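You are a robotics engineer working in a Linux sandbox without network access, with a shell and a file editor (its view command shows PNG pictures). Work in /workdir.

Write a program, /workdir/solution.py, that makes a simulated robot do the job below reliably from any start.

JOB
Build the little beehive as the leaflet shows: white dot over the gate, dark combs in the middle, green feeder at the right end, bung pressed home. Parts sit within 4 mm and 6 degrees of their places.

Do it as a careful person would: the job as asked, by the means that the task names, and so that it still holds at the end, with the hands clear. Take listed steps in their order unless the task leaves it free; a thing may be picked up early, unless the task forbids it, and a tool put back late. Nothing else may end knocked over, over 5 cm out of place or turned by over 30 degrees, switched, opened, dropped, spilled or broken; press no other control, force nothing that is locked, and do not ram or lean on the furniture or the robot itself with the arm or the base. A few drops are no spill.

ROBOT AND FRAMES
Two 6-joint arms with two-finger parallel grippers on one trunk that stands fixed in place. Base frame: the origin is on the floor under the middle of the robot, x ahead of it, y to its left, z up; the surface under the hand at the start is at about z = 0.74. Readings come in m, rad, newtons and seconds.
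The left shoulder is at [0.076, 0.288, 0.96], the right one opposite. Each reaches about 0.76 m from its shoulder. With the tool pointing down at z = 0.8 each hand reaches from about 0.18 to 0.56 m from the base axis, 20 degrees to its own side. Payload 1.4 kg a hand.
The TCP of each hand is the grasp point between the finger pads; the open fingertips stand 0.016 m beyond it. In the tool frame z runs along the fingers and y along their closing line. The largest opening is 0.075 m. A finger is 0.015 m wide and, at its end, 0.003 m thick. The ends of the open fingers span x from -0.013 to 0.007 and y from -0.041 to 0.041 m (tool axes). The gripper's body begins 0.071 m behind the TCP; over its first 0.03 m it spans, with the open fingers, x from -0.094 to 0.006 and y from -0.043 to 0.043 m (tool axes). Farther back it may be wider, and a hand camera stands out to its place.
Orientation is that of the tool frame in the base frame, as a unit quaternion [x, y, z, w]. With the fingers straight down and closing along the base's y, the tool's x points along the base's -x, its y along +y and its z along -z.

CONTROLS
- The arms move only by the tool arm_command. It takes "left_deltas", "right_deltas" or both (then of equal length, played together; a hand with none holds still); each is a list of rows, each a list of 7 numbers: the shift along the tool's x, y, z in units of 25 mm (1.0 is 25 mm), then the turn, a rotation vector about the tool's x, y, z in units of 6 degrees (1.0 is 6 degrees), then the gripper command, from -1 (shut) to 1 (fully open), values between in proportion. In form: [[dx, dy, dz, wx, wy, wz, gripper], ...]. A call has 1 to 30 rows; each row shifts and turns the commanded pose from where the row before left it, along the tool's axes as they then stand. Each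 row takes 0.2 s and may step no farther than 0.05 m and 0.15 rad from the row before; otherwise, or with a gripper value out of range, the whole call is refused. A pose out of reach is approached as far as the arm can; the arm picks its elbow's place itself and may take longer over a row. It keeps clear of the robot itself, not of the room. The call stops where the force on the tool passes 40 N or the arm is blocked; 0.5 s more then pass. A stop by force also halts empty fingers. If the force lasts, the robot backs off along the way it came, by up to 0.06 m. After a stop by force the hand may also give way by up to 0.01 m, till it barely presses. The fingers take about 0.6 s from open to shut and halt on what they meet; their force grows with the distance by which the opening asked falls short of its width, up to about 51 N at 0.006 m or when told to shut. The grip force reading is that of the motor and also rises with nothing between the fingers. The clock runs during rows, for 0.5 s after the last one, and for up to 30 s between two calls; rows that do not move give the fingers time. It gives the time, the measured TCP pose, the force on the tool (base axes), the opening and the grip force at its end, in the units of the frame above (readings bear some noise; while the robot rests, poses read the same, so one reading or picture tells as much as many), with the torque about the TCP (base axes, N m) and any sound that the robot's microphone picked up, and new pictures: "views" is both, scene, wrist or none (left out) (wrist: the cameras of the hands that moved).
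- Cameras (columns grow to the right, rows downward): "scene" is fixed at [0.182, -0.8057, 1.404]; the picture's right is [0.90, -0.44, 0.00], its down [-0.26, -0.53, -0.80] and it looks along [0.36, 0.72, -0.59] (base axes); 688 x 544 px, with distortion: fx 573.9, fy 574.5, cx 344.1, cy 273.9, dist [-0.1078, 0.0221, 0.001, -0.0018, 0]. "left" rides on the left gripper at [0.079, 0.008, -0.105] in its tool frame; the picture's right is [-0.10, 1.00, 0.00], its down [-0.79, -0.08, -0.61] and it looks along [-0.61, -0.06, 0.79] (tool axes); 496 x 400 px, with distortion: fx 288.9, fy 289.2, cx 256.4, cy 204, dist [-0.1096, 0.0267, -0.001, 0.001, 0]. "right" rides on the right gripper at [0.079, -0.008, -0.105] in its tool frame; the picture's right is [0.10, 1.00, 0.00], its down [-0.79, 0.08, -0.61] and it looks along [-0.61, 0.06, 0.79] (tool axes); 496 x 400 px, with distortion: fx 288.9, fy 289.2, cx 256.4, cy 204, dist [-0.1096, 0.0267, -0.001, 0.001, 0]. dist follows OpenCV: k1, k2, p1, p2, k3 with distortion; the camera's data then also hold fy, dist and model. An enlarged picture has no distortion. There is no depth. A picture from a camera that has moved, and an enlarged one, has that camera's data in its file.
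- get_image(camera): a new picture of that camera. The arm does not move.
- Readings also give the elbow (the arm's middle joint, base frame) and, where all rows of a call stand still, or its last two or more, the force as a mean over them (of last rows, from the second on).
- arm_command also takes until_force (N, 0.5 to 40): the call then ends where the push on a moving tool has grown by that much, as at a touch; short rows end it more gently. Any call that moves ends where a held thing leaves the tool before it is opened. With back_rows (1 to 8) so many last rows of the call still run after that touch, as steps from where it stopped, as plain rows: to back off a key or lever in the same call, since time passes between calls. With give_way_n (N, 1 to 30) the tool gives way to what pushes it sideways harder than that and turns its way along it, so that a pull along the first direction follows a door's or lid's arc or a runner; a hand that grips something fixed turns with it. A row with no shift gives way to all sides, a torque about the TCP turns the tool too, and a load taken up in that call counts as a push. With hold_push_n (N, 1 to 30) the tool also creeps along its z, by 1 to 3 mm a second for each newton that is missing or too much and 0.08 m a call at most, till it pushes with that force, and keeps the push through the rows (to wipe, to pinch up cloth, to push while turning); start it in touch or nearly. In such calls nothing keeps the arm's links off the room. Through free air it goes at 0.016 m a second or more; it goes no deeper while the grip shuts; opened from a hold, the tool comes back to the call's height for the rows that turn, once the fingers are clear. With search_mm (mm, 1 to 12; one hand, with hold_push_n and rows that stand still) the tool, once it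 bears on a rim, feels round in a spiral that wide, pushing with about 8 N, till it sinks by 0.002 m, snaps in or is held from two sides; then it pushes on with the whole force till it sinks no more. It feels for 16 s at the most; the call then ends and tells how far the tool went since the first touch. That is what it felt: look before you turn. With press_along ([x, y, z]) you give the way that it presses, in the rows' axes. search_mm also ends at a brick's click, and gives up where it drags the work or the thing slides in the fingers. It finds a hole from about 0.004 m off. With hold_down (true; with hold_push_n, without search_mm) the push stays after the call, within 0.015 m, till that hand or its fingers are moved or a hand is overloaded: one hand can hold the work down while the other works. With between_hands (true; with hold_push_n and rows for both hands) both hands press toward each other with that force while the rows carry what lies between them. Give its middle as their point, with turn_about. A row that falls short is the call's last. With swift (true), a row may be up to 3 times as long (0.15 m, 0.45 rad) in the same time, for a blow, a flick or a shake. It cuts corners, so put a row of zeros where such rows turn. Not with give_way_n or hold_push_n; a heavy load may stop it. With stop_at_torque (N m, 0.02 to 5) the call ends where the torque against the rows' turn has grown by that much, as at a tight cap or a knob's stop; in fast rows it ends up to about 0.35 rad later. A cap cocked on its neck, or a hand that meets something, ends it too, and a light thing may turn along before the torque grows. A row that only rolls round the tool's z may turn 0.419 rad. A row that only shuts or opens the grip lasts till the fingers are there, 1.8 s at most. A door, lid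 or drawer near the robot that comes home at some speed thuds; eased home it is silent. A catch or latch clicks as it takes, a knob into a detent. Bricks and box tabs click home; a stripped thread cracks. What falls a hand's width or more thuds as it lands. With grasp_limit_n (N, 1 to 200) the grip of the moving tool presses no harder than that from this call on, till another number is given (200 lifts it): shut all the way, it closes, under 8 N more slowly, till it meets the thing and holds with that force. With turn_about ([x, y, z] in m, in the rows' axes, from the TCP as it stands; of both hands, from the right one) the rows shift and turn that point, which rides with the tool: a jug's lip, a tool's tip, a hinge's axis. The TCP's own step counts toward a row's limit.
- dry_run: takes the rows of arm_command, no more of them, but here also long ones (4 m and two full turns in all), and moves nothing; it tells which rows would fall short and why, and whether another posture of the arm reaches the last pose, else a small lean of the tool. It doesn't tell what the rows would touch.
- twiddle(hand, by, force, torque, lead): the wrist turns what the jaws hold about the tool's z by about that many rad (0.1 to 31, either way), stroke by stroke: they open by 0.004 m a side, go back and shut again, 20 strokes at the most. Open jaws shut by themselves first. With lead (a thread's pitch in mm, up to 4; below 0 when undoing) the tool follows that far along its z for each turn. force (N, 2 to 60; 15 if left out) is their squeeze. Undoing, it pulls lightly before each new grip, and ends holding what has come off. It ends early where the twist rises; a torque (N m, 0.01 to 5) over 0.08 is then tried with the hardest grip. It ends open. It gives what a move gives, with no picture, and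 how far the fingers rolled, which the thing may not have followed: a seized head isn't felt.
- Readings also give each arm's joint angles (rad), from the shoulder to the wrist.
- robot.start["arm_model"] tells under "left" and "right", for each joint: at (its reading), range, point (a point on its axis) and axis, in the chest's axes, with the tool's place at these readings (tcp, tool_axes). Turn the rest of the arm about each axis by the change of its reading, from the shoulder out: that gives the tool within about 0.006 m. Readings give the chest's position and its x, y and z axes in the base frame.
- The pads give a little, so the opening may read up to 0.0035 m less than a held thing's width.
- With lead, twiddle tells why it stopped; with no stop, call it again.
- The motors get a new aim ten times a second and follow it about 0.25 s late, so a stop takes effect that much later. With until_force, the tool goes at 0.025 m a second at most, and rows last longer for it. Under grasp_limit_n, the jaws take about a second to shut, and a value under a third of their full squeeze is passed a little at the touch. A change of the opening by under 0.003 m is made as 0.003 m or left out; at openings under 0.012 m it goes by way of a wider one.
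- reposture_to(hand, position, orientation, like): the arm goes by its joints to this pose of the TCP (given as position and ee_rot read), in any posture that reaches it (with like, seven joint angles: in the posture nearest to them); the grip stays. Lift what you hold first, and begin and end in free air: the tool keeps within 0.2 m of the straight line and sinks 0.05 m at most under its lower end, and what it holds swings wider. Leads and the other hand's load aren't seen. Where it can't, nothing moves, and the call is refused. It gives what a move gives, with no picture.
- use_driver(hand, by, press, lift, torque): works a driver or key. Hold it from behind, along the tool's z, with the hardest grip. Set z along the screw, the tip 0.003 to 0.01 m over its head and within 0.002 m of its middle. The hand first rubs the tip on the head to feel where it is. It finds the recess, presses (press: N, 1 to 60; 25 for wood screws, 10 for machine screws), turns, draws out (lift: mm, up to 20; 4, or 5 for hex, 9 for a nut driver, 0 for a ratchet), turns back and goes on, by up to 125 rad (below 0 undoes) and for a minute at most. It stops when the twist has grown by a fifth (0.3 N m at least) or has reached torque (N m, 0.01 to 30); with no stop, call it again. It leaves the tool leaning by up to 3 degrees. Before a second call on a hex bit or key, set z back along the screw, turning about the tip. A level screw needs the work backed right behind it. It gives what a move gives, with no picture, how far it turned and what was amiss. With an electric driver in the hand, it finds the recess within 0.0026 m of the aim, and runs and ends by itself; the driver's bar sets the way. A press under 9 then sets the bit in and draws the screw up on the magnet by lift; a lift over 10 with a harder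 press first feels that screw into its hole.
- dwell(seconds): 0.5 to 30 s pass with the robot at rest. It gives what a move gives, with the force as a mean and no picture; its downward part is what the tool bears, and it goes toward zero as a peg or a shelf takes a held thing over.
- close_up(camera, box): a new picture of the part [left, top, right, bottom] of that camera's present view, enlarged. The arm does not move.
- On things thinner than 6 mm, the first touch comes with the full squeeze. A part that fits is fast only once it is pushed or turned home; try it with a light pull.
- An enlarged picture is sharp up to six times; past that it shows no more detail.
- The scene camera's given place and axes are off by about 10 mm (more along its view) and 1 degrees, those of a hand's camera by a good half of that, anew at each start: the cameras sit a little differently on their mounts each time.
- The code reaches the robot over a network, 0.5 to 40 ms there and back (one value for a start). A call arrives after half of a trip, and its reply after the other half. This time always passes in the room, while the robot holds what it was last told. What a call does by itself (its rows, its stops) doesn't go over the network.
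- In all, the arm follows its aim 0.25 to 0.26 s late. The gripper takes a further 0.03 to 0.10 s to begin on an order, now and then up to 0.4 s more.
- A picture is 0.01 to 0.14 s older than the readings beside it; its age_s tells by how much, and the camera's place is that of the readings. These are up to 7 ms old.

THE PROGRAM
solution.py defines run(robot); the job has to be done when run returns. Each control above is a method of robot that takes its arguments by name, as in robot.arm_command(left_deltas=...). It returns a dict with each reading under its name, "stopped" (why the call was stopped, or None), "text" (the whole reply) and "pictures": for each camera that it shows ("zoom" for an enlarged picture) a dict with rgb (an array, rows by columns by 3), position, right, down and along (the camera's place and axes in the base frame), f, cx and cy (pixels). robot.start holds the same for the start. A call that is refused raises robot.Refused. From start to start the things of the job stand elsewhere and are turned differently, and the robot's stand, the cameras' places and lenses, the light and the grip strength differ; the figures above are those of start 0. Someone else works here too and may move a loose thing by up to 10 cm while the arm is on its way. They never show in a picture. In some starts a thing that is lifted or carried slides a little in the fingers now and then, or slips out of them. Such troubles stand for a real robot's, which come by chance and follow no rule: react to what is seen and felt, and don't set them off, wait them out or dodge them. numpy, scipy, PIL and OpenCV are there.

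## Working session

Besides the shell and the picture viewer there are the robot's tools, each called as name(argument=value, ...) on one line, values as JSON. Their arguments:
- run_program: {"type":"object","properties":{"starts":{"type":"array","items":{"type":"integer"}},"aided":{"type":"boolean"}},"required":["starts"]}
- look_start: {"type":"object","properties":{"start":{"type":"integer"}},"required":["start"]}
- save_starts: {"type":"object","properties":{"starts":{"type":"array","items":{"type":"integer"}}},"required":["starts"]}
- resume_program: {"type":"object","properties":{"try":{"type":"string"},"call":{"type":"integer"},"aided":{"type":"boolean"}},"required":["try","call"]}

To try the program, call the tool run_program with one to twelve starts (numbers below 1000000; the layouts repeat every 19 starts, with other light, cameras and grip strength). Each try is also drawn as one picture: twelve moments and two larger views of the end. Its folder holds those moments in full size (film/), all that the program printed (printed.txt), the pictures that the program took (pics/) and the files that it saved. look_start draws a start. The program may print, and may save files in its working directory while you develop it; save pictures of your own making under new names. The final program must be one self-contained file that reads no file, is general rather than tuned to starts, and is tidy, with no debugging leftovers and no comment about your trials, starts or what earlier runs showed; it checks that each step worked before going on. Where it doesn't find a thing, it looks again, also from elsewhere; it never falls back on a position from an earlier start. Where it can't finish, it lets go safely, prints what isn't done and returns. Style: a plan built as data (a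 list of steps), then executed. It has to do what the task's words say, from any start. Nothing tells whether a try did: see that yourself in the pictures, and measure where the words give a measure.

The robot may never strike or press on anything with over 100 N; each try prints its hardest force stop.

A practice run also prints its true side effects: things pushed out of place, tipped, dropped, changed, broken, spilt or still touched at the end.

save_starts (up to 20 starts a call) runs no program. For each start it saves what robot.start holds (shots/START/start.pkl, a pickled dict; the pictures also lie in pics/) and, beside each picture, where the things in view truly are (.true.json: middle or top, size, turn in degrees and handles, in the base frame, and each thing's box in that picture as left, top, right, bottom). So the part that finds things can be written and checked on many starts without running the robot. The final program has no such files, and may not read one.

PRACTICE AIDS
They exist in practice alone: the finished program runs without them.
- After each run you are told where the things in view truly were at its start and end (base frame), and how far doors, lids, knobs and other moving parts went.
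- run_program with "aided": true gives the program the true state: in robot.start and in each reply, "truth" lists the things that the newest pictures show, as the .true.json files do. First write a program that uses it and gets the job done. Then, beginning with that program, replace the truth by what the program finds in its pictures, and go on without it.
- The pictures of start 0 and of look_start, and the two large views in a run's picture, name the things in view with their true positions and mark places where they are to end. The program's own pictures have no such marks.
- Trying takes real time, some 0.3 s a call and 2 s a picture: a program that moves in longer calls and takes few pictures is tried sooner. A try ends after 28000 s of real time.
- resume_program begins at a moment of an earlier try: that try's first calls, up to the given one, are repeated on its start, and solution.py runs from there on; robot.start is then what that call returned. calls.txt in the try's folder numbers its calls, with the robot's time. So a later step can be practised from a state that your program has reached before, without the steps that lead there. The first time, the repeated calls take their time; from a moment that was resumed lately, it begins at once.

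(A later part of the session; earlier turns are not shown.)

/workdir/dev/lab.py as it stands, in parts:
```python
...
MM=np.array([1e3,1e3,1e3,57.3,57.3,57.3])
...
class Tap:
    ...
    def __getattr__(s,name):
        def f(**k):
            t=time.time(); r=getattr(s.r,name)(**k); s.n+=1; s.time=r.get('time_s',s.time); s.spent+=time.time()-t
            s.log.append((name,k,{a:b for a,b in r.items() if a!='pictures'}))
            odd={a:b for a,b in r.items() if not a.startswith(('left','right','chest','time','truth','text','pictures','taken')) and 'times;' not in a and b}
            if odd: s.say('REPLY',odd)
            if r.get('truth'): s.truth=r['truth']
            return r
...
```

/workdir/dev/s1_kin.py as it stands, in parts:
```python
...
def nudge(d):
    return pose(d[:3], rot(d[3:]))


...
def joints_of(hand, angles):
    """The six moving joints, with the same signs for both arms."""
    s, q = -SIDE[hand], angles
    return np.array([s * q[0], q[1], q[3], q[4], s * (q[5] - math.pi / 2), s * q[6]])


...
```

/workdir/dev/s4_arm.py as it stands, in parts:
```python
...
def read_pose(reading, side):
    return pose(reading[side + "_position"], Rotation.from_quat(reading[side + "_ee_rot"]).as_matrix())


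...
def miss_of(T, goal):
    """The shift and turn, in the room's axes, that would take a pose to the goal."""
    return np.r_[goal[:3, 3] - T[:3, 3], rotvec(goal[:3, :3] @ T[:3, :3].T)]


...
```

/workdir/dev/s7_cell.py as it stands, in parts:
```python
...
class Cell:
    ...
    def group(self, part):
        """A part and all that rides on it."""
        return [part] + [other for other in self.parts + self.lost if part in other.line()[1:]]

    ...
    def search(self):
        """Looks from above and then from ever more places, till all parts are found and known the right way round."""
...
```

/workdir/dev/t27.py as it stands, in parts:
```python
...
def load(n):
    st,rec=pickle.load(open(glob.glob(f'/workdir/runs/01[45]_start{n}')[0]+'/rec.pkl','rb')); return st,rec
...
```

```bash
cd /workdir/runs; grep -v "^\[[0-9 s]*\]   o" 016_start39/log.txt | grep -v "candidate\|tried\|sides\|best of" | cut -c1-170 | head -150
```

```text
[11 20s 28] frames ['comb', 'foundation', 'foundation', 'feeder', 'comb', 'foundation'] [[8.9 8.9 0.  0.  0.  0. ]
 [0.  0.  9.7 9.7 9.7 0. ]
 [0.  0.  9.8 9.8 9.8 0. ]
 [0.  0.  0.  0.  0.  9.4]
 [9.8 9.8 0.  0.  0.  0. ]
 [0.  0.  9.8 9.8 9.8 0. ]]
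[31 82s 85] FOUND  box 3,0[19] roo 2,0 rac 2,0 com 2,0 fou 2,0 fou 2,0 fee 2,0 com 2,0 fou 2,0 flo 1,1[91] cro 2,1 gat 1,1 gat 1,1 bun 1,-8
[31 82s 111] ROUTE floor (567,-15,740,10) r35[-34 -68]>(495,-8,740,89) 1.1
[42 126s 147] at grasp [-2.4 -2.3 -2.9 -0.3  1.4 -0.1]
[43 127s 149] gap 0.0209
[55 144s 181] ROUTE gate (359,119,746,94) r45[0 0]>(564,-9,759,89) 1.1
[62 158s 193] at grasp [ 1.2  0.6  0.4 -0.   0.2  0.2]
[63 159s 195] gap 0.0072
[82 186s 234] aimed [1.3] [ 0.1 -0.   4.3 -0.6 -0.4  0.1] | err [1.3 0.1 0.1] t1
[89 194s 246] aimed [0.8] [ 0.9 -1.6  7.9 -0.8 -0.3 -0.2] | err [ 1.1 -0.5 -0.3] t1
[94 199s 257] aimed [0.4] [ 1.3 -2.4  8.1 -0.7 -0.8  0. ] | err [-0.6 -0.3 -1.2] t1
[95 200s 260] dipped [-0.3  0.8 -6.8  0.4 -0.3  0. ] | err [-1.  -0.5 -2. ] t1
[96 202s 262] down [ 0.5  0.6 -0.   0.1 -0.1  0. ] | err [ 0.9  0.5 -1.8] t1
[97 203s 264] pressed [-1.1  0.8 -1.   0.2  0.  -0. ] | err [-0.7  0.7 -1.7] t1
[102 208s 271] left [ 0.1  0.3 -0.4 -0.3 -0.2  0.9] | err [ 0.4 -0.6 -1.1] t0
[102 208s 271] ROUTE box (585,342,739,89) l12[ 0 66]>(478,-7,758,89) 1.6
[110 236s 296] at grasp [-0.  -0.1  1.2 -0.1 -0.3 -0.1]
[111 238s 298] gap 0.014
[124 257s 327] aimed [0.8] [-1.4 -1.8  6.3  0.   0.3  0.5] | err [ 0.3 -0.1 -0.9] t0
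[125 259s 329] dipped [ 2.4  1.2 -6.2  1.1 -0.7  0.6] | err [ 1.2 -0.2 -1.5] t1
[126 261s 331] down [-0.5  0.5  5.  -0.   0.1 -0.1] | err [-0.  -0.5 -1.3] t0
[127 262s 333] pressed [ 1.3  1.7 -2.1  0.3 -0.1  0. ] | err [ 0.6  0.4 -2.3] t0
[132 266s 339] left [-0.3  0.2 -0.1 -0.1  0.2  0. ] | err [-0.7 -0.7 -0.4] t0
[132 266s 339] ROUTE comb (375,-407,749,93) r25[ 0 14]>(478,-24,769,89) 0.4
[139 290s 355] at grasp [ 0.2  0.1  1.4  0.  -0.1 -0.4]
[140 292s 356] gap 0.0191
[150 308s 378] aimed [0.7] [ 1.  -1.   5.9  0.3  0.2  0.1] | err [ 0.3  0.3 -0.3] t0
[151 310s 381] dipped [-1.2  1.2 -8.   1.5  1.2  0.1] | err [ 0.   0.5 -1.1] t2
[155 314s 387] aimed [1.] [ 0.7 -1.6  7.1  0.1 -0.2  0. ] | err [-0.1 -0.  -0.6] t0
[156 316s 389] dipped [-1.   0.  -8.4  1.4  1.   0. ] | err [-0.6 -0.5 -1.1] t1
[157 318s 390] down [-0.3 -0.2 -0.8  0.3  0.4 -0.1] | err [-0.   0.1 -0.9] t0
[158 319s 392] pressed [-0.3  0.6 -2.1  0.3  0.3  0.1] | err [-0.1  0.9 -1.3] t0
[163 323s 399] left [ 0.8  0.4 -0.5 -0.  -0.1  0.2] | err [0.7 1.  0.3] t0
[163 323s 399] ROUTE comb (367,-243,749,93) r35[0 0]>(479,10,769,89) 0.5
[168 334s 407] at grasp [-1.4  0.9 -1.4 -0.1 -0.1  0.1]
[169 335s 408] gap 0.0187
[180 351s 429] aimed [0.9] [-0.6 -0.2  9.8 -0.1  0.1 -0.1] | err [ 0.8  0.7 -0.4] t1
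[181 354s 432] dipped [-2.6  0.9 -6.7  1.1  1.2 -0.1] | err [ 0.6  0.9 -1. ] t2
[186 360s 441] aimed [0.7] [ 0.5 -0.5  5.6  0.3  0.2 -0. ] | err [-0.5 -0.5 -1.2] t0
[187 361s 442] dipped [-0.5  0.3 -2.2  1.   0.9 -0.1] | err [-1.  -0.3 -2. ] t1
[188 363s 444] dipped [ -1.7   0.1 -12.    1.6   1.8  -0.2] | err [-1.8 -0.1 -1.7] t2
[189 364s 446] down [-0.6  0.5  0.   0.2  0.3 -0.1] | err [-0.3  1.1 -0.2] t1
[190 366s 448] pressed [-1.7  0.7 -2.1  0.4  0.4 -0.1] | err [-1.3  0.2 -2.3] t0
[195 370s 456] left [ 1.1  1.2 -0.3  0.1 -0.3  0.1] | err [0.9 0.9 0.4] t0
[195 370s 456] ROUTE foundation (373,-366,749,92) r25[0 0]>(477,-92,769,89) 0.3
[200 382s 471] at grasp [-0.8  1.1  0.4 -0.2 -0.3 -0.2]
[201 384s 472] gap 0.0173
[211 398s 494] aimed [0.9] [ 0.6 -0.7  6.1  0.3 -0.1 -0.4] | err [-0.2  0.3  1.1] t0
[212 400s 496] dipped [-1.4  1.8 -8.7  1.9  0.8 -0.4] | err [-0.5 -0.6  0.4] t2
[216 405s 502] aimed [0.7] [-0.1 -1.3  6.5  0.1 -0.5 -0.1] | err [ 0.3 -0.   0.1] t0
[217 406s 504] dipped [-2.   1.  -7.8  1.7  0.4 -0.2] | err [-1.2  0.4 -0.3] t1
[218 408s 505] down [-0.8  0.2  0.3  0.5  0.3 -0.1] | err [ 0.5 -0.1  0.4] t1
[219 410s 507] pressed [-1.1  1.  -1.2  0.5  0.2 -0.1] | err [ 0.1  0.8 -1.2] t1
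[224 413s 514] left [ 0.9  0.  -0.2  0.5 -0.8  0. ] | err [ 0.3 -0.2  0.8] t0
[224 413s 514] ROUTE foundation (371,-325,749,93) r25[0 0]>(477,-58,770,89) 0.3
[228 423s 522] at grasp [ 0.4 -0.  -1.  -0.1  0.   0.2]
[229 424s 523] gap 0.0173
[239 438s 544] aimed [0.8] [ 2.1 -2.7  7.6 -0.3 -0.4 -0.2] | err [-0.  -0.1  0.5] t1
[240 440s 547] dipped [ 0.4 -0.3 -7.1  1.2  0.7 -0.3] | err [-0.9  0.1 -0.2] t1
[245 446s 556] aimed [0.9] [ 1.8 -1.   8.   0.1 -0.3 -0.1] | err [-2.   0.4 -0.7] t1
[246 448s 557] dipped [-0.6 -0.  -3.2  1.1  0.8 -0.3] | err [-2.1  0.  -0.8] t1
[247 450s 559] dipped [ -1.3   0.8 -13.1   1.9   1.4  -0.3] | err [-2.1  0.3 -0.7] t2
[248 451s 561] down [-0.5  0.9 -0.5  0.4  0.3  0. ] | err [-1.2  0.9 -0.6] t0
[249 453s 563] pressed [-1.1  1.7 -1.5  0.5  0.4  0. ] | err [-1.8  0.6 -1.6] t0
[254 457s 568] left [-0.8  0.7 -0.2  0.2  0.7  0.1] | err [-1.2 -0.2  0.7] t0
[254 457s 568] ROUTE foundation (365,-202,749,93) r35[ 0 14]>(479,44,769,89) 0.7
[258 466s 576] at grasp [-1.1  0.1  0.4  0.1 -0.   0.5]
[259 467s 577] gap 0.0169
[273 490s 607] aimed [0.5] [ 1.5 -1.6  5.5 -0.  -0.2  0.1] | err [-1.5 -0.5 -0.8] t0
[274 491s 609] dipped [ -1.5   0.4 -12.6   1.3   1.2   0. ] | err [-2.4 -0.6 -0.9] t2
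[277 494s 614] aimed [0.6] [ 1.6 -0.6  6.5  0.2 -0.4  0.1] | err [-0.1  1.5 -0.3] t0
[278 497s 618] dipped [-1.8  0.1 -9.7  1.2  0.8 -0.1] | err [-2.4  0.9 -1.5] t1
[279 498s 620] down [ 0.4 -0.7 -0.4 -0.  -0.1 -0.1] | err [-0.7  1.3 -0.7] t1
[280 500s 622] pressed [-0.7  0.1 -2.1  0.3  0.1  0.1] | err [-1.7  1.8 -2.4] t0
[285 504s 628] left [ 0.9 -0.1 -0.3  0.4 -0.3 -0.1] | err [-0.4  1.6  0.4] t0
[285 504s 628] ROUTE feeder (369,-284,749,92) r45[0 0]>(480,78,769,89) 1.0
[291 518s 642] at grasp [-1.6  0.4 -0.8  0.  -0.   0.2]
[292 520s 643] gap 0.0173
[303 541s 678] aimed [0.8] [-0.7 -0.4  4.5 -0.9  0.2  0.2] | err [-2.2 -0.3  0.3] t1
[305 541s 681] aimed [0.8] [ 1.8  0.7  4.6 -0.7 -0.6  0.4] | err [-0.4  0.5  0.4] t1
[306 543s 684] dipped [ 0.7  1.4 -4.2 -0.2 -0.   0.5] | err [-1.1  0.9 -0.4] t0
[307 545s 685] dipped [ -1.5   2.9 -17.8   0.6   1.    0.4] | err [-1.3  0.6 -1. ] t1
[310 547s 691] aimed [0.8] [ 0.4 -0.3  4.6  0.4 -0.9  0. ] | err [1.  1.2 0.9] t1
[311 550s 694] dipped [-0.1  0.4 -9.4  1.1 -0.1  0.1] | err [ 1.   1.3 -1.1] t1
[312 551s 697] down [ 2.2  1.   0.4  0.4 -0.4  0.4] | err [2.9 2.9 0.1] t1
[313 553s 699] pressed [ 0.6  0.8 -1.7  0.5 -0.1  0.3] | err [ 1.5  2.6 -1.9] t1
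[318 557s 706] left [ 1.9 -0.7 -0.   0.3 -1.2 -0.4] | err [0.8 1.3 0.7] t0
[318 557s 707] ROUTE crown board (394,325,739,93) l25[0 0]>(479,-7,867,89) 0.3
[324 581s 730] MISHAP the crown board is not where it was
[328 592s 741] ROUTE crown board (461,280,740,91) l25[0 0]>(479,-7,867,89) 0.3
[333 607s 755] at grasp [ 1.  -0.2  0.2  0.  -0.2  0.1]
[334 608s 757] gap 0.0508
[335 610s 759] REPLY {'stopped': 'stopped in row 5 (left hand): the held thing left the tool; the commanded pose is now the measured one', 'stopped in row 5 (left hand)':
[335 610s 759] MISHAP stopped in row 5 (left hand): the held thing left the tool; the commanded pose is now the measured one
[340 622s 772] ROUTE crown board (462,280,740,89) l25[0 0]>(479,-6,868,89) 0.3
[345 637s 783] at grasp [ 0.5  0.8 -0.2  0.  -0.2  0.2]
[346 638s 784] gap 0.0504
[357 657s 816] aimed [0.9] [ 0.2 -1.5  5.2 -0.2  0.  -0. ] | err [1.4 0.8 1.2] t0
[359 657s 818] aimed [0.5] [-0.7 -0.8  5.4 -0.2 -0.  -0.2] | err [0.4 1.5 1.4] t0
[360 660s 821] dipped [-0.2  0.2  0.4  0.3 -0.6 -0.3] | err [0.8 1.3 0.4] t0
[361 661s 823] dipped [-0.  -0.2  0.   0.3 -0.5 -0.2] | err [1.  0.9 0. ] t0
[366 665s 830] left [-0.6 -0.2  1.5  0.2 -0.2 -0.2] | err [0.6 1.  1.5] t0
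[366 665s 830] ROUTE bung (355,-34,740,14) r45[0 0]>(479,-7,880,88) 0.9
[379 704s 856] at grasp [-0.4  1.4  1.2  1.4 -0.8  0.5]
[380 706s 857] gap 0.0353
[401 738s 894] aimed [1.8] [-0.4 -2.   4.3  0.3  0.1 -0.1] | err [-0.4 -0.1 -0.2] t1
[404 740s 898] aimed [0.9] [ 0.4 -1.3  5.   0.5 -0.1 -0.4] | err [ 0.4  0.6 -0.5] t1
[405 741s 899] dipped [ -1.5   0.5 -13.1   2.5   0.8  -0.5] | err [-1.3 -0.2 -0.7] t2
[406 743s 902] down [ 0.9  0.7  0.8  0.7  0.  -0.1] | err [0.9 1.5 0.3] t0
[407 745s 904] pressed [-0.5  0.7 -0.5  0.8  0.2 -0.3] | err [-0.5  1.4 -1. ] t0
[412 749s 911] left [-0.2 -0.1  0.2  0.7 -0.  -0.1] | err [-0.3  0.7 -0.3] t0
[422 766s 926] push 6 [-2.5  2.1 -1.4  0.2 -0.2  0.4] | err [-0.1  0.8 -0.2] t0
[423 767s 928] push 12 [-1.6  2.2  0.6  0.5 -0.6  0.3] | err [-0.1  0.8 -0.2] t2
[424 769s 930] REPLY {'heard': 'snap'}
[424 769s 930] push 16 [ 0.2  3.3  2.8  0.8 -1.1  0.3] | err [-0.1 -0.2  0.8] t1
[428 772s 937] ROUTE roof (588,-340,739,101) r45[0 0]>(479,-6,856,-91) 1.9
[435 787s 949] at grasp [ 0.   0.1  0.5  0.5 -0.4  0.3]
[436 789s 950] gap 0.022
[457 827s 997] aimed [3.3] [-1.3  5.5 10.5  0.4  0.3  0. ] | err [-1.6 -0.  -2.5] t1
[462 832s 1004] aimed [0.9] [-0.2  1.5  6.6 -0.3  0.1  0.1] | err [-1.5 -0.6 -1.5] t0
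[463 834s 1006] dipped [  1.1  -0.  -10.8  -1.9  -0.8   0.1] | err [-2.1 -0.4 -1.8] t2
[473 847s 1022] aimed [1.5] [-0.5  0.6  3.6 -1.2 -0.  -0.3] | err [-1.2  0.5 -1.4] t1
[483 860s 1036] aimed [1.2] [-0.2  1.8  6.9 -0.6  0.2 -0.1] | err [-1.6 -0.1 -2.1] t1
[484 861s 1039] dipped [-0.1  0.9 -0.9 -1.4 -0.2 -0.1] | err [-1.5  0.2 -2.9] t1
[489 866s 1044] left [-0.7  1.9 -1.1  0.1  0.1  0. ] | err [-1.1  0.4 -1.1] t0
[491 876s 1050] END []
[491 876s 1050] robot calls took 945
```

View /workdir/runs/016_start39/film.png

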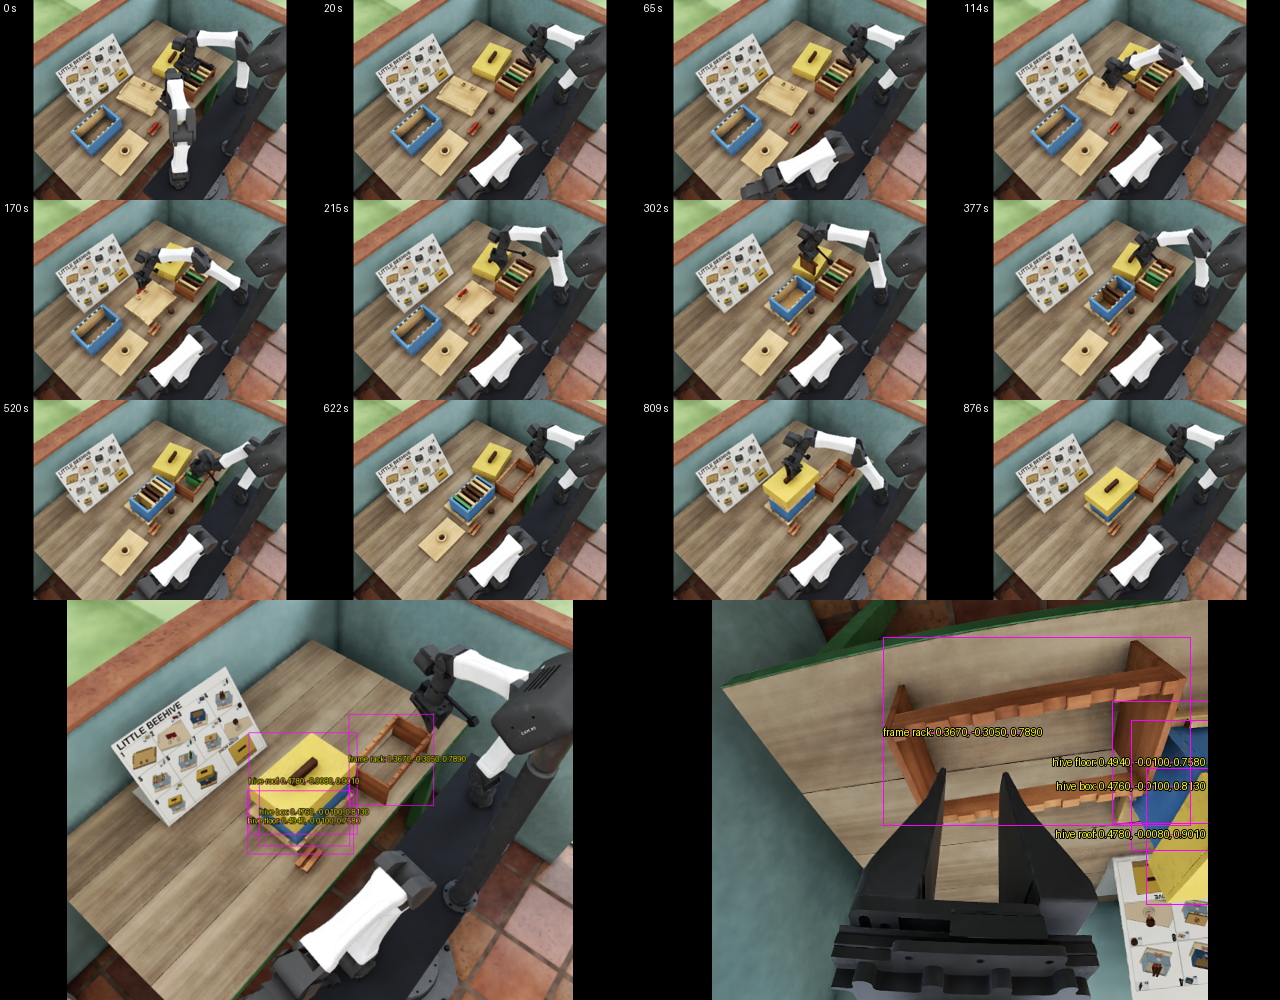

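```bash
cd /workdir/runs; cat > /workdir/dev/lg.sh <<'EOF'
#!/bin/bash
# usage: lg.sh run [from] [to]  -- short log
f=$(ls -d /workdir/runs/$1* | head -1)/log.txt
awk -v a=${2:-0} -v b=${3:-99999} '{n=substr($1,2)+0; if(n>=a && n<=b) print}' $f | grep -v "^\[[0-9 s]*\]   o" | grep -v "candidate\|tried\|sides\|best of\|^ \[\|] frames\| down \| pressed \| gap \|REPLY .'stopped" | cut -c1-150
EOF
chmod +x /workdir/dev/lg.sh; /workdir/dev/lg.sh 016_start42
```

```text
[26 63s 67] FOUND  box 3,0[13] roo 2,-0 rac 1,-0 com 2,-0 fou 2,-0 fou 2,-0 fee 1,-0 com 1,-0 fou 2,-0 flo 2,-0[85] cro 3,-0 gat 3,-0 gat 3,-0 bun 2,1
[26 63s 83] ROUTE floor (672,3,740,98) l35s[70 97]>(597,42,740,124) 1.5
[33 105s 108] at grasp [ 0.8  0.6  0.5  0.3 -0.   0.2]
[43 120s 128] ROUTE gate (476,192,746,62) l54[0 0]>(662,73,758,-58) 1.3
[49 132s 141] at grasp [-0.8 -1.  -0.1 -0.  -0.  -0.3]
[67 160s 182] aimed [0.4] [ 1.6  1.3  6.2  0.9 -0.9  0. ] | err [-0.4 -0.  -0.9] t1
[69 160s 184] aimed [0.6] [ 0.9  1.8  5.7  0.9 -0.8  0. ] | err [ 0.2 -0.4 -1.4] t1
[70 162s 186] dipped [-1.6 -0.4 -4.7  0.2 -0.1  0. ] | err [-0.  -0.5 -1.8] t0
[71 163s 187] dipped [-1.4 -1.  -8.9  0.2  0.   0.1] | err [-0.2  0.  -2. ] t0
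[78 170s 196] left [-0.8 -0.2 -1.  -0.1  0.2  0.1] | err [-0.9 -0.8 -1.6] t0
[78 170s 196] ROUTE box (703,333,740,70) l62[111  30]>(589,27,758,122) 6.2
[84 184s 208] at grasp [ 0.5 -0.3 -0.5 -0.3 -0.3 -0.4]
[98 208s 252] aimed [0.4] [-1.8 -0.9  6.8  0.2  0.8  0. ] | err [ 0.2 -0.9  1.5] t1
[101 210s 256] aimed [0.6] [-1.6 -0.1  5.5  0.1  0.6  0. ] | err [ 0.2 -0.1  0.2] t1
[102 212s 258] dipped [ 3.1  1.8 -7.9  0.6 -0.7  0. ] | err [ 0.4 -0.  -0.2] t1
[109 220s 271] left [ 0.2  1.   0.9 -0.  -0.  -0.1] | err [-0.2  0.6  0.6] t0
[109 220s 271] ROUTE comb (454,-338,749,87) r45[0 0]>(597,13,770,122) 0.9
[116 242s 290] at grasp [ 0.  -0.9 -1.   0.1  0.3 -0.4]
[131 266s 322] aimed [0.8] [ 0.3 -1.1  9.4 -0.3 -0.2  0.2] | err [-2.   0.6 -3.8] t1
[132 267s 324] dipped [-0.1  2.1 -7.8  1.4 -0.3  0.2] | err [-2.1  1.1 -4. ] t1
[137 274s 333] aimed [0.9] [-0.9 -1.2  4.4 -0.4 -0.  -0. ] | err [-3.   0.  -0.3] t1
[138 275s 335] dipped [-1.   0.6 -6.6  0.6 -0.  -0.1] | err [-2.4 -0.3 -1.3] t1
[145 282s 343] left [ 1.8  4.  -0.3 -1.1 -0.8 -0.2] | err [0.2 4.5 0.4] t0
[145 282s 343] ROUTE comb (593,13,770,122) r45[0 0]>(597,13,770,122) 0.9
[150 288s 347] at grasp [ 0.6  0.5  0.5 -0.2 -0.  -0. ]
[162 299s 363] aimed [0.6] [ 0.3 -1.9  5.5  0.1  0.1  0. ] | err [-2.6 -0.  -0.7] t0
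[163 301s 364] dipped [  0.9   1.2 -10.8   1.6   0.    0.1] | err [-1.7  0.5 -3. ] t1
[171 311s 375] aimed [1.] [ 0.6 -0.5  6.7 -0.5  0.2 -0.1] | err [-0.8  0.  -0.1] t1
[172 313s 377] dipped [ 1.3  1.1 -8.4  0.7  0.2 -0. ] | err [-0.3  0.2 -1.1] t1
[179 320s 386] left [-1.1 -4.4 -0.   1.3  0.7  0.3] | err [-1.7 -4.5  0.8] t0
[179 320s 386] ROUTE comb (601,15,770,122) r45[ 0 14]>(597,14,770,122) 1.0
[183 323s 390] at grasp [ 0.5 -0.3 -0.3  0.1  0.1  0.1]
[197 338s 409] aimed [0.8] [ 0.1 -0.   6.7  0.3 -0.1 -0.1] | err [ 1.3 -0.9 -2.5] t1
[198 340s 412] dipped [ 0.2  1.4 -5.6  1.3 -0.1 -0.1] | err [ 0.7 -1.3 -2.9] t2
[203 345s 419] aimed [0.6] [ 0.2 -0.8  5.2  0.1  0.2 -0. ] | err [-2.2 -1.6 -0.5] t0
[204 347s 421] dipped [ 0.7  0.3 -2.8  0.7  0.2 -0. ] | err [-0.9 -0.5 -1.5] t1
[205 348s 422] dipped [  0.2   0.7 -12.8   1.4   0.4  -0.1] | err [-0.6 -0.3 -1.5] t1
[212 355s 430] left [-3.3 -0.3 -0.1  1.3  2.2  0.5] | err [-2.  -3.2  0.7] t0
[212 355s 430] ROUTE comb (599,12,770,123) r45[ 0 14]>(598,14,770,122) 1.0
[216 359s 435] at grasp [ 0.8 -0.9 -0.6  0.3 -0.  -0.2]
[227 369s 452] aimed [0.9] [ 1.  -2.7  8.1 -0.1  0.3  0.3] | err [ 1.  -0.  -2.2] t0
[228 371s 454] dipped [ 2.1  0.1 -7.7  1.4  0.3  0.3] | err [ 1.5  0.7 -2.9] t1
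[236 381s 471] aimed [0.6] [-0.3 -1.2  8.8 -0.6  0.2 -0. ] | err [-0.2 -0.4 -1.9] t1
[237 383s 473] dipped [ 0.1  1.2 -7.4  0.9  0.1  0.1] | err [ 0.8  0.2 -2.1] t1
[244 390s 482] left [-1.7  1.1 -0.6 -0.5  0.8  0. ] | err [-1.   0.5  0.2] t0
[244 390s 482] ROUTE comb (462,-174,750,87) r45[0 0]>(580,43,770,122) 0.9
[248 399s 490] at grasp [-0.1 -0.4 -1.2  0.2  0.1 -0.4]
[265 425s 521] aimed [0.4] [ 0.2 -0.5  7.2 -0.2  0.3 -0. ] | err [ 2.1 -0.1 -1. ] t0
[266 426s 523] dipped [ 0.1  1.5 -6.3  1.   0.3 -0. ] | err [ 1.5  0.1 -2.5] t1
[272 434s 533] aimed [0.7] [ 1.  -0.6  5.4 -0.5  0.1  0.1] | err [-0.4  0.1 -0.3] t1
[273 436s 535] dipped [ 1.2  1.1 -2.1  0.2  0.2  0.1] | err [-0.5 -0.  -1.7] t0
[274 437s 536] dipped [  1.2   1.3 -11.    0.7   0.2   0.1] | err [-0.5  0.6 -1.6] t1
[281 444s 545] left [-0.3  0.5 -0.2  0.   0.6  0.1] | err [-0.8  0.2  0.6] t0
[281 444s 545] ROUTE foundation (458,-296,749,87) r45[0 0]>(634,-43,770,122) 1.0
[289 461s 559] at grasp [-0.5 -0.4  0.3  0.1 -0.1 -0.1]
[307 489s 594] aimed [0.7] [ 0.5 -2.4  7.6 -0.9  0.1  0.1] | err [ 1.  -0.7 -0.6] t1
[309 489s 596] aimed [0.8] [-0.5 -2.4  7.1 -0.9  0.  -0.1] | err [-0.1 -0.7 -2.1] t1
[310 491s 598] dipped [-0.3 -1.1 -1.5 -0.1 -0.1 -0.1] | err [-0.  -0.1 -2.8] t0
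[311 493s 599] dipped [  0.2   1.1 -13.7   1.   -0.3  -0.1] | err [-0.2  0.3 -2.9] t1
[318 501s 610] aimed [0.4] [-0.8 -1.2  7.  -0.4 -0.2 -0. ] | err [-1.  -0.1 -0.8] t0
[319 503s 612] dipped [-0.3  0.7 -5.3  0.7 -0.4  0. ] | err [-1.2 -0.5 -2. ] t1
[326 510s 624] left [ 1.1 -0.9 -0.4 -0.1 -0.8  0. ] | err [ 0.3 -0.9  0.3] t0
[326 510s 624] ROUTE foundation (459,-255,750,87) r45[0 0]>(616,-14,769,122) 0.9
[331 522s 635] at grasp [ 1.  -0.1  0.1  0.1 -0.2 -0.1]
[343 540s 663] aimed [0.6] [ 0.4 -1.8  6.5 -0.   0.1  0.2] | err [-1.1  0.2 -1.7] t0
[344 542s 665] dipped [ 1.1 -1.2 -9.7  1.3 -0.   0.3] | err [ 0.1  0.5 -3. ] t1
[351 551s 678] aimed [0.9] [ 1.1 -1.7  8.9 -0.5  0.2  0.1] | err [ 2.6 -0.8 -1.9] t0
[352 552s 680] dipped [ 1.7  0.3 -8.   1.  -0.   0.2] | err [ 1.7 -0.3 -2.8] t1
[359 560s 691] left [-0.3 -1.  -0.5 -0.  -0.2 -0.1] | err [-0.2  0.1  0.2] t0
[359 560s 691] ROUTE foundation (465,-132,750,88) r45[0 0]>(562,73,769,122) 0.9
[364 570s 701] at grasp [ 0.7 -0.9  0.7 -0.1 -0.  -0.2]
[379 594s 739] aimed [0.9] [ 1.7 -1.1  4.4  0.2 -0.1  0.3] | err [-0.   0.1 -0.7] t0
[380 596s 742] dipped [ 2.2  1.4 -7.2  1.2 -0.   0.4] | err [ 0.9  0.3 -2.3] t1
[384 600s 750] aimed [0.7] [ 1.1 -1.2  6.7 -0.  -0.3  0.1] | err [ 1.2  0.3 -0.9] t0
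[385 602s 752] dipped [  1.4   1.7 -10.5   1.6  -0.2   0.2] | err [ 1.5  0.7 -2.1] t2
[392 610s 763] left [ 0.9 -0.9 -0.6 -0.  -0.7 -0.2] | err [1.1 0.2 0.3] t0
[392 610s 763] ROUTE feeder (462,-213,749,87) r45[ 0 14]>(544,102,770,122) 1.0
[398 623s 775] at grasp [-1.   0.4 -1.6  0.1  0.  -0.1]
[411 644s 807] aimed [0.7] [-1.1 -0.1  5.7  0.  -0.1 -0.2] | err [-1.3  0.4 -1.1] t1
[412 646s 809] dipped [ -2.    2.4 -10.3   1.4   0.2  -0.2] | err [-1.6  0.3 -2.1] t1
[423 662s 828] aimed [0.8] [-0.4 -0.6  6.6 -0.5 -0.3  0. ] | err [-0.5  1.   0.3] t1
[424 663s 830] dipped [-0.2  1.5 -6.8  0.7 -0.1  0. ] | err [ 0.3  1.1 -0.2] t0
[431 671s 840] left [ 0.4  0.  -0.1  0.4 -0.3  0. ] | err [0.3 0.2 1.1] t0
[431 671s 841] ROUTE crown board (473,388,739,100) l45[0 0]>(589,30,868,122) 0.9
[440 701s 861] at grasp [-0.4 -1.6  0.3 -0.1  0.7 -0.1]
[442 704s 863] MISHAP stopped in row 5 (left hand): the held thing left the tool; the commanded pose is now the measured one
[447 714s 873] ROUTE crown board (477,389,740,102) l45[0 0]>(589,30,868,122) 0.9
[453 728s 882] at grasp [ 0.5 -0.6  0.6  0.1  0.2  0.2]
[470 758s 917] aimed [0.8] [-1.5 -0.3  6.2  0.3  0.5 -0.1] | err [ 0.2 -1.2  0.2] t1
[471 759s 919] dipped [-0.2  0.3 -0.1  0.4 -0.2  0. ] | err [ 0.1 -1.  -0.1] t0
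[476 764s 924] left [-1.3  0.9  0.2  0.1  0.1 -0. ] | err [-1.  -0.3  0.2] t0
[476 764s 924] ROUTE bung (440,-3,740,-17) l45[0 0]>(589,28,878,-98) 0.9
[481 775s 933] at grasp [ 0.5  0.6  0.   0.1 -0.1 -0. ]
[493 793s 958] aimed [0.9] [ 1.   0.7  8.7 -0.2 -0.3 -0.5] | err [ 0.7  1.2 -0.8] t1
[494 795s 960] dipped [ 0.9 -1.6 -9.6 -2.   0.3 -0.5] | err [ 0.8  0.9 -1.1] t1
[501 802s 970] left [-0.3 -0.   0.3 -0.6  0.3  0.1] | err [ 0.1 -0.3 -0.2] t0
[507 810s 978] push 6 [ 0.   0.8  1.9 -0.1 -0.   0.1] | err [ 0.  -0.3 -0.3] t0
[508 812s 981] MISHAP stopped in row 6 (left hand): the arm was blocked (hand on something outside); the commanded pose is now the measured one
[509 813s 983] REPLY {'stops so far': 1}
[510 815s 985] REPLY {'stops so far': 1}
[511 822s 989] REPLY {'stops so far': 1}
[512 826s 991] REPLY {'stops so far': 1}
[513 832s 996] REPLY {'stops so far': 1}
[514 839s 1000] REPLY {'stops so far': 1}
[515 842s 1003] REPLY {'stops so far': 1}
[518 844s 1006] REPLY {'stops so far': 1}
[519 846s 1007] REPLY {'stops so far': 1}
[520 847s 1008] REPLY {'stops so far': 1}
[521 849s 1009] REPLY {'stops so far': 1}
[522 850s 1010] REPLY {'stops so far': 1}
[523 852s 1012] REPLY {'stops so far': 1}
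[524 854s 1014] REPLY {'stops so far': 1}
[524 854s 1014] push 6 [ 8.1 -6.9  3.3  0.1 -0.3 -1.2] | err [-0.8  0.2 -0.3] t1
[525 856s 1017] MISHAP stopped in row 6 (right hand): the arm was blocked (hand on something outside); the commanded pose is now the measured one
[526 857s 1019] REPLY {'stops so far': 2}
[527 859s 1020] REPLY {'stops so far': 2}
[528 866s 1024] REPLY {'stops so far': 2}
[529 872s 1028] REPLY {'stops so far': 2}
[530 875s 1029] REPLY {'stops so far': 2}
[531 881s 1033] REPLY {'stops so far': 2}
[532 886s 1035] REPLY {'stops so far': 2}
[535 888s 1038] REPLY {'stops so far': 2}
[536 889s 1040] REPLY {'stops so far': 2}
[537 891s 1042] REPLY {'stops so far': 2}
[537 891s 1042] push 6 [ 0.7  1.   1.3  0.3 -0.2  0.1] | err [ 0.5  0.7 -0.3] t0
[538 893s 1045] REPLY {'stops so far': 2}
[538 893s 1045] push 12 [ 2.9  0.8  4.4 -0.  -0.8  0.2] | err [ 0.5  0.7 -0.3] t1
[539 895s 1048] MISHAP stopped in row 5 (left hand): the arm was blocked (hand on something outside); the commanded pose is now the measured one
[540 896s 1049] REPLY {'stops so far': 3}
[541 898s 1051] REPLY {'stops so far': 3}
[542 905s 1055] REPLY {'stops so far': 3}
[543 909s 1057] REPLY {'stops so far': 3}
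[544 916s 1061] REPLY {'stops so far': 3}
[545 923s 1065] REPLY {'stops so far': 3}
[546 926s 1067] REPLY {'stops so far': 3}
[549 928s 1071] REPLY {'stops so far': 3}
[550 929s 1073] REPLY {'stops so far': 3}
[551 931s 1076] REPLY {'stops so far': 3}
[552 933s 1078] REPLY {'stops so far': 3}
[553 934s 1080] REPLY {'stops so far': 3}
[554 936s 1082] REPLY {'stops so far': 3}
[555 938s 1085] REPLY {'stops so far': 3}
[555 938s 1085] push 6 [  1.1 -10.3   5.1  -1.    1.7  -1.2] | err [ 0.6  0.6 -0.3] t4
[556 940s 1088] MISHAP stopped in row 6 (right hand): the arm was blocked (hand on something outside); the commanded pose is now the measured one
[557 942s 1090] REPLY {'stops so far': 4}
[558 943s 1091] REPLY {'stops so far': 4}
[559 950s 1095] REPLY {'stops so far': 4}
[560 956s 1099] REPLY {'stops so far': 4}
[561 959s 1100] REPLY {'stops so far': 4}
[562 966s 1104] REPLY {'stops so far': 4}
[563 970s 1107] REPLY {'stops so far': 4}
[566 972s 1111] REPLY {'stops so far': 4}
[567 973s 1112] REPLY {'stops so far': 4}
[568 975s 1115] REPLY {'stops so far': 4}
[568 975s 1115] push 6 [ 1.2  0.7  1.7 -0.1  0.   0.4] | err [ 0.5  0.6 -0.3] t0
[569 978s 1118] MISHAP stopped in row 6 (left hand): the arm was blocked (hand on something outside); the commanded pose is now the measured one
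[570 979s 1120] REPLY {'stops so far': 5}
[571 981s 1121] REPLY {'stops so far': 5}
[572 984s 1123] REPLY {'stops so far': 5}
[575 986s 1126] REPLY {'stops so far': 5}
[576 988s 1127] REPLY {'stops so far': 5}
[577 989s 1128] REPLY {'stops so far': 5}
[578 991s 1129] REPLY {'stops so far': 5}
[579 992s 1130] REPLY {'stops so far': 5}
[580 994s 1133] REPLY {'stops so far': 5}
[580 994s 1133] push 6 [ 1.6  0.1  2.  -0.1 -0.1  0.4] | err [ 0.6  0.7 -0.3] t0
[581 996s 1136] MISHAP stopped in row 6 (left hand): the arm was blocked (hand on something outside); the commanded pose is now the measured one
[582 998s 1137] REPLY {'stops so far': 6}
[583 999s 1139] REPLY {'stops so far': 6}
[584 1006s 1143] REPLY {'stops so far': 6}
[585 1010s 1145] REPLY {'stops so far': 6}
[586 1017s 1149] REPLY {'stops so far': 6}
[587 1024s 1153] REPLY {'stops so far': 6}
[588 1027s 1155] REPLY {'stops so far': 6}
[591 1030s 1162] REPLY {'stops so far': 6}
[592 1031s 1163] REPLY {'stops so far': 6}
[593 1033s 1164] REPLY {'stops so far': 6}
[594 1035s 1164] REPLY {'stops so far': 6}
[595 1036s 1166] REPLY {'stops so far': 6}
[596 1037s 1168] REPLY {'stops so far': 6}
[597 1039s 1170] REPLY {'stops so far': 6}
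[597 1039s 1170] push 6 [-3.  -0.5  4.4 -0.5  0.5  0.3] | err [ 0.1 -0.2 -0.3] t0
[598 1042s 1174] MISHAP stopped in row 6 (right hand): the arm was blocked (hand on something outside); the commanded pose is now the measured one
[599 1043s 1175] REPLY {'stops so far': 7}
[600 1045s 1177] REPLY {'stops so far': 7}
[601 1049s 1180] REPLY {'stops so far': 7}
[604 1051s 1183] REPLY {'stops so far': 7}
[605 1053s 1184] REPLY {'stops so far': 7}
[606 1055s 1187] REPLY {'stops so far': 7}
[606 1055s 1187] push 6 [-1.8 -1.6  5.8 -0.2  0.4 -0.2] | err [-0.7  0.4 -0.3] t0
[607 1057s 1191] MISHAP stopped in row 6 (right hand): the arm was blocked (hand on something outside); the commanded pose is now the measured one
[608 1058s 1192] REPLY {'stops so far': 8}
[609 1060s 1194] REPLY {'stops so far': 8}
[610 1067s 1198] REPLY {'stops so far': 8}
[611 1073s 1202] REPLY {'stops so far': 8}
[612 1076s 1203] REPLY {'stops so far': 8}
[613 1083s 1208] REPLY {'stops so far': 8}
[614 1088s 1211] REPLY {'stops so far': 8}
[617 1091s 1215] REPLY {'stops so far': 8}
[618 1092s 1216] REPLY {'stops so far': 8}
[619 1094s 1217] REPLY {'stops so far': 8}
[620 1095s 1218] REPLY {'stops so far': 8}
[621 1098s 1221] REPLY {'stops so far': 8}
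[621 1098s 1221] push 6 [-1.   0.9  2.   0.6  0.2 -0. ] | err [-0.6  0.4 -0.2] t0
[622 1100s 1224] MISHAP stopped in row 6 (left hand): the arm was blocked (hand on something outside); the commanded pose is now the measured one
[623 1101s 1226] REPLY {'stops so far': 9}
[624 1103s 1227] REPLY {'stops so far': 9}
[624 1103s 1227] ROUTE crown board (591,36,867,122) r45[0 0]>(589,29,868,122) 0.9
[625 1110s 1231] REPLY {'stops so far': 9}
[626 1114s 1234] REPLY {'stops so far': 9}
[627 1121s 1238] REPLY {'stops so far': 9}
[628 1128s 1241] REPLY {'stops so far': 9}
[629 1131s 1243] REPLY {'stops so far': 9}
[632 1133s 1246] REPLY {'stops so far': 9}
[633 1134s 1247] REPLY {'stops so far': 9}
[634 1136s 1248] REPLY {'stops so far': 9}
[635 1138s 1249] REPLY {'stops so far': 9}
[636 1139s 1251] REPLY {'stops so far': 9}
[637 1141s 1253] REPLY {'stops so far': 9}
[638 1142s 1255] REPLY {'stops so far': 9}
[638 1142s 1255] at grasp [ 0.  -1.   1.7 -0.3  1.2  0.3]
[639 1144s 1257] REPLY {'stops so far': 9}
[640 1145s 1259] REPLY {'stops so far': 9}
[643 1149s 1266] REPLY {'stops so far': 9}
[646 1151s 1270] REPLY {'stops so far': 9}
[647 1153s 1272] REPLY {'stops so far': 9}
[648 1155s 1273] REPLY {'stops so far': 9}
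[651 1157s 1277] REPLY {'stops so far': 9}
[652 1158s 1279] REPLY {'stops so far': 9}
[653 1160s 1281] REPLY {'stops so far': 9}
[654 1161s 1282] REPLY {'stops so far': 9}
[655 1163s 1284] REPLY {'stops so far': 9}
[655 1163s 1284] aimed [0.5] [ 0.3 -1.   7.  -0.6  0.4 -0.3] | err [ 0.3 -0.6 -0. ] t0
[657 1163s 1286] aimed [0.5] [-0.3 -0.7  6.7 -0.4  0.2 -0.1] | err [-0.4 -0.4 -0.3] t0
[658 1165s 1288] REPLY {'stops so far': 9}
[658 1165s 1288] dipped [-0.1  0.4 -2.3  0.3  0.2 -0.1] | err [-0.7 -0.3 -2.3] t0
[659 1166s 1290] REPLY {'stops so far': 9}
[660 1168s 1292] REPLY {'stops so far': 9}
[661 1169s 1293] REPLY {'stops so far': 9}
[663 1169s 1295] left [-0.2 -0.2 -0.9 -0.   0.2 -0.1] | err [-0.7 -0.8 -0.9] t0
[664 1174s 1299] REPLY {'stops so far': 9}
[667 1176s 1302] REPLY {'stops so far': 9}
[668 1178s 1303] REPLY {'stops so far': 9}
[669 1180s 1307] REPLY {'stops so far': 9}
[669 1180s 1307] push 6 [ 1.3 -0.3  2.9  0.  -0.4  0.1] | err [ 1.5  0.2 -0.2] t0
[670 1183s 1310] MISHAP stopped in row 8 (right hand): the arm was blocked (hand on something outside); the commanded pose is now the measured one
[671 1184s 1312] REPLY {'stops so far': 10}
[672 1186s 1313] REPLY {'stops so far': 10}
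[673 1193s 1318] REPLY {'stops so far': 10}
[674 1199s 1321] REPLY {'stops so far': 10}
[675 1202s 1323] REPLY {'stops so far': 10}
[676 1209s 1327] REPLY {'stops so far': 10}
[677 1213s 1331] REPLY {'stops so far': 10}
[680 1215s 1335] REPLY {'stops so far': 10}
[681 1217s 1335] REPLY {'stops so far': 10}
[682 1218s 1337] REPLY {'stops so far': 10}
[683 1220s 1340] REPLY {'stops so far': 10}
[683 1220s 1340] push 6 [-0.9 -0.1  1.4  0.1  0.   0.2] | err [ 1.5  0.2 -0.2] t0
[684 1223s 1343] MISHAP stopped in row 7 (left hand): the arm was blocked (hand on something outside); the commanded pose is now the measured one
[685 1224s 1345] REPLY {'stops so far': 11}
[686 1226s 1346] REPLY {'stops so far': 11}
[687 1233s 1352] REPLY {'stops so far': 11}
[688 1237s 1356] REPLY {'stops so far': 11}
[688 1237s 1356] END ['bung', 'roof']
[688 1237s 1356] robot calls took 1247
```

```bash
cd /workdir/runs; sed -i "s/'times;' not in a and b/'times;' not in a and not a.startswith('stop') and b/" ../dev/lab.py; sed -i "s/REPLY .'stopped/REPLY .'stop/" ../dev/lg.sh; awk '{n=substr($1,2)+0; if(n>=137 && n<=147 || n>=176&&n<=180) print}' 016_start42/log.txt | cut -c1-220
cd ../dev; cat > t31.py <<'EOF'
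from lab import *
import sys
st,log=pickle.load(open(sys.argv[1]+'/log.pkl','rb'))
a,b=int(sys.argv[2]),int(sys.argv[3])
cmd={h:read_pose(st,h) for h in SIDE}
for n,(name,k,r) in enumerate(log,1):
    for h in SIDE:
        rows=k.get(h+'_deltas')
        if rows:
            cs=[]
            for row in rows: cmd[h]=cmd[h]@nudge(np.r_[np.array(row[:3])*.025,np.array(row[3:6])*math.radians(6)]); cs.append(cmd[h])
            T=read_pose(r,h); q=joints_of(h,r[h+'_joint angles'])
            if r['stopped']:
                import re; m=re.search(r'row (\d+)',r['stopped']); c=cs[int(m.group(1))-1]; cmd[h]=T
            else: c=cmd[h]
            if a<=n<=b: print(n,h[0],len(rows),'lead',miss_of(T,c)*MM,round(gap(T,c)[0]*1e3),'dq',(ik(h,c)[0]-q)*1e3,'F',np.array(r[h+'_wrist_force']),'lean',round(math.degrees(math.acos(-T[2,2]))),'z',round(T[2,3]*1e3),r[h+'_finger_gap'],(r['stopped'] or '')[:18],r.get('heard',''))
EOF
python3 t31.py ../runs/016_start42 506 508;python3 t31.py ../runs/016_start42 524 525;python3 t31.py ../runs/016_start42 537 539; python3 t31.py ../runs/016_start42 568 569; python3 t31.py ../runs/016_start42 669 670; echo;  python3 t31.py ../runs/016_start39 421 425; python3 t31.py ../runs/016_start39 333 336;python3 t31.py ../runs/016_start39 345 348
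```

```text
[137 274s 333] aimed [0.9] [-0.9 -1.2  4.4 -0.4 -0.  -0. ] | err [-3.   0.  -0.3] t1
[138 275s 335] dipped [-1.   0.6 -6.6  0.6 -0.  -0.1] | err [-2.4 -0.3 -1.3] t1
[139 277s 336] down [ 0.8 -0.9  2.  -0.   0.1  0.1] | err [-0.4 -0.  -1.2] t1
[140 278s 338] pressed [ 0.1  1.3 -2.8  0.3 -0.   0. ] | err [-1.7  1.1 -3. ] t0
[145 282s 343]   o54  righ[ 1.6  1.1  0.8  0.1  0.2 -0. ] comb[ 1.7  4.4 -0.5 -1.  -0.8 -0.2] 
[145 282s 343] left [ 1.8  4.  -0.3 -1.1 -0.8 -0.2] | err [0.2 4.5 0.4] t0
[145 282s 343] ROUTE comb (593,13,770,122) r45[0 0]>(597,13,770,122) 0.9
[179 320s 386]   o66  comb[-1.2 -3.9 -0.1  1.3  0.7  0.3] 
[179 320s 386] left [-1.1 -4.4 -0.   1.3  0.7  0.3] | err [-1.7 -4.5  0.8] t0
[179 320s 386] ROUTE comb (601,15,770,122) r45[ 0 14]>(597,14,770,122) 1.0
506 l 5 lead [-0.3 -0.3 12.2 -1.1 -1.3 -0.4] 12 dq [  2.4 -31.3  21.6 -17.4  11.8   1.9] F [ 6.9 -3.3  0. ] lean 44 z 924 0.0  
507 l 7 lead [-34.   20.5 -65.3   6.2  11.1   0.7] 76 dq [  2.4  67.5  44.9 107.3 -19.    0.4] F [ 1.3 -0.5 10.1] lean 43 z 920 0.0  
508 l 6 lead [ -71.6   41.  -109.6   11.8   21.1    0.9] 137 dq [  2.4 119.6  71.8 231.8 -31.8   3.2] F [ 1.  -0.1  0.3] lean 45 z 922 0.0 stopped in row 6 ( 
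524 r 6 lead [-23.  -26.1 -70.1  -6.3  11.1  -0.5] 78 dq [-20.3  93.3   3.9 126.3 -18.7   1.2] F [-3.2 -1.   8.7] lean 47 z 932 0.0  
525 r 6 lead [ -55.5  -46.3 -118.7  -11.5   19.9   -0.2] 139 dq [-21.1 136.9  61.3 202.6 -30.7  -0.3] F [-1.4  0.7  2.7] lean 47 z 935 0.0 stopped in row 6 ( 
537 l 7 lead [-28.7  13.7 -62.2   5.1   9.8  -1. ] 70 dq [ 0.8 64.7 56.5 64.9 21.   8.4] F [-1.2  0.1 10.1] lean 43 z 921 0.0  
538 l 6 lead [ -56.2   27.7 -100.     8.5   17.8   -1.5] 118 dq [  1.4 114.9  82.  141.1  44.1   8.2] F [ 0.1  0.4 18.6] lean 42 z 918 0.0  
539 l 5 lead [ -88.5   44.  -128.    12.7   26.4   -2. ] 162 dq [  1.7 146.2  97.7 258.4  65.7   9.1] F [ 2.6 -2.2  2.9] lean 45 z 922 0.0 stopped in row 5 ( 
568 l 7 lead [-31.8  13.8 -59.9   4.7  10.   -0.4] 69 dq [-1.2 60.5 47.3 84.9 13.7 -4.8] F [-0.8  0.  10.5] lean 43 z 920 0.0  
569 l 6 lead [ -71.6   34.6 -105.2   10.4   21.1   -0.6] 132 dq [ -1.1 111.7  66.2 231.7  21.3  -2.1] F [ 0.8 -0.7  2.3] lean 46 z 922 0.0 stopped in row 6 ( 
669 r 9 lead [-24.4 -24.9 -77.5  -7.   11.8  -1.4] 85 dq [-12.6  77.2  22.7 139.   12.2  -1.4] F [-0.5 -1.1  8.2] lean 65 z 932 0.0  
670 r 8 lead [ -65.4  -48.  -137.7  -13.9   23.6   -1.6] 160 dq [-11.9 127.9  51.  297.7  22.1  -1.9] F [0.7 0.5 1.4] lean 66 z 935 0.0 stopped in row 8 ( 

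421 r 6 lead [-6.1  6.4  6.2  0.8 -1.3  1.4] 11 dq [ 17.9 -47.9  66.7 -46.2  -0.9  -7.7] F [6.1 4.7 3.2] lean 23 z 926 0.0  
422 r 6 lead [-25.5  -8.9 -44.3  -4.4   7.2   1.2] 52 dq [ 10.6  45.3  82.8  18.5 -13.7  -4.9] F [-1.4 -1.1 10.2] lean 23 z 924 0.0  
423 r 4 lead [-40.4 -19.6 -68.5  -7.4  11.7   1.1] 82 dq [ 10.4  82.  111.4  46.  -20.5  -4.5] F [-2.1 -2.2 17.3] lean 22 z 922 0.0  
424 r 4 lead [-49.7 -26.1 -82.3  -9.2  14.7   1.2] 100 dq [  9.3 109.1 125.6  64.  -23.3  -5.5] F [-2.2 -1.6 21. ] lean 22 z 920 0.0  snap
425 r 6 lead [-5.7  4.7 -0.3  0.  -0.6  1. ] 7 dq [ 14.8 -28.6  53.2 -33.8   4.3  -5.2] F [-1.6 -0.7  2.8] lean 23 z 924 0.0  
333 l 6 lead [-5.  -3.1 -9.4 -0.2  0.6 -1.2] 11 dq [ -7.   17.8  13.8 -17.5   6.1  13.5] F [1.  1.  1.2] lean 23 z 762 0.0749  
334 l 3 lead [-5.5 -3.1 -9.2 -0.2  0.7 -1. ] 11 dq [ -7.   18.8  11.8 -12.5   6.1  13.5] F [1.5 0.9 4. ] lean 24 z 762 0.0508  
335 l 5 lead [ 7.2 -3.  14.5 -0.4 -1.9 -1.1] 16 dq [ -6.  -28.2 -15.5  15.9   8.2  11.1] F [-1.1  0.2 -2.6] lean 24 z 794 0.0 stopped in row 5 ( 
336 l 3 lead [ 0.7 -0.7  0.1 -0.1 -0.2  0. ] 1 dq [-1.9 -0.6  1.6 -4.8 -0.5 -1.4] F [ 0.7  1.2 -1. ] lean 24 z 794 0.0299  
345 l 6 lead [-4.7  2.7 -9.6  0.2  0.8 -0.1] 11 dq [  5.2  19.4  11.5 -18.3  -0.7   9.4] F [-0.3 -0.4  1.7] lean 21 z 761 0.0749  
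346 l 3 lead [-5.2  2.4 -9.5  0.1  0.9 -0. ] 11 dq [  5.2  19.4  11.5 -15.3   1.3   7.4] F [ 0.6 -0.1  4.3] lean 21 z 760 0.0504  
347 l 5 lead [12.5  0.7 17.3  0.1 -3.  -0.3] 21 dq [  0.9 -32.3 -20.1   1.9  -1.7   5.2] F [-0.1  0.2 -4.1] lean 21 z 789 0.05  
```

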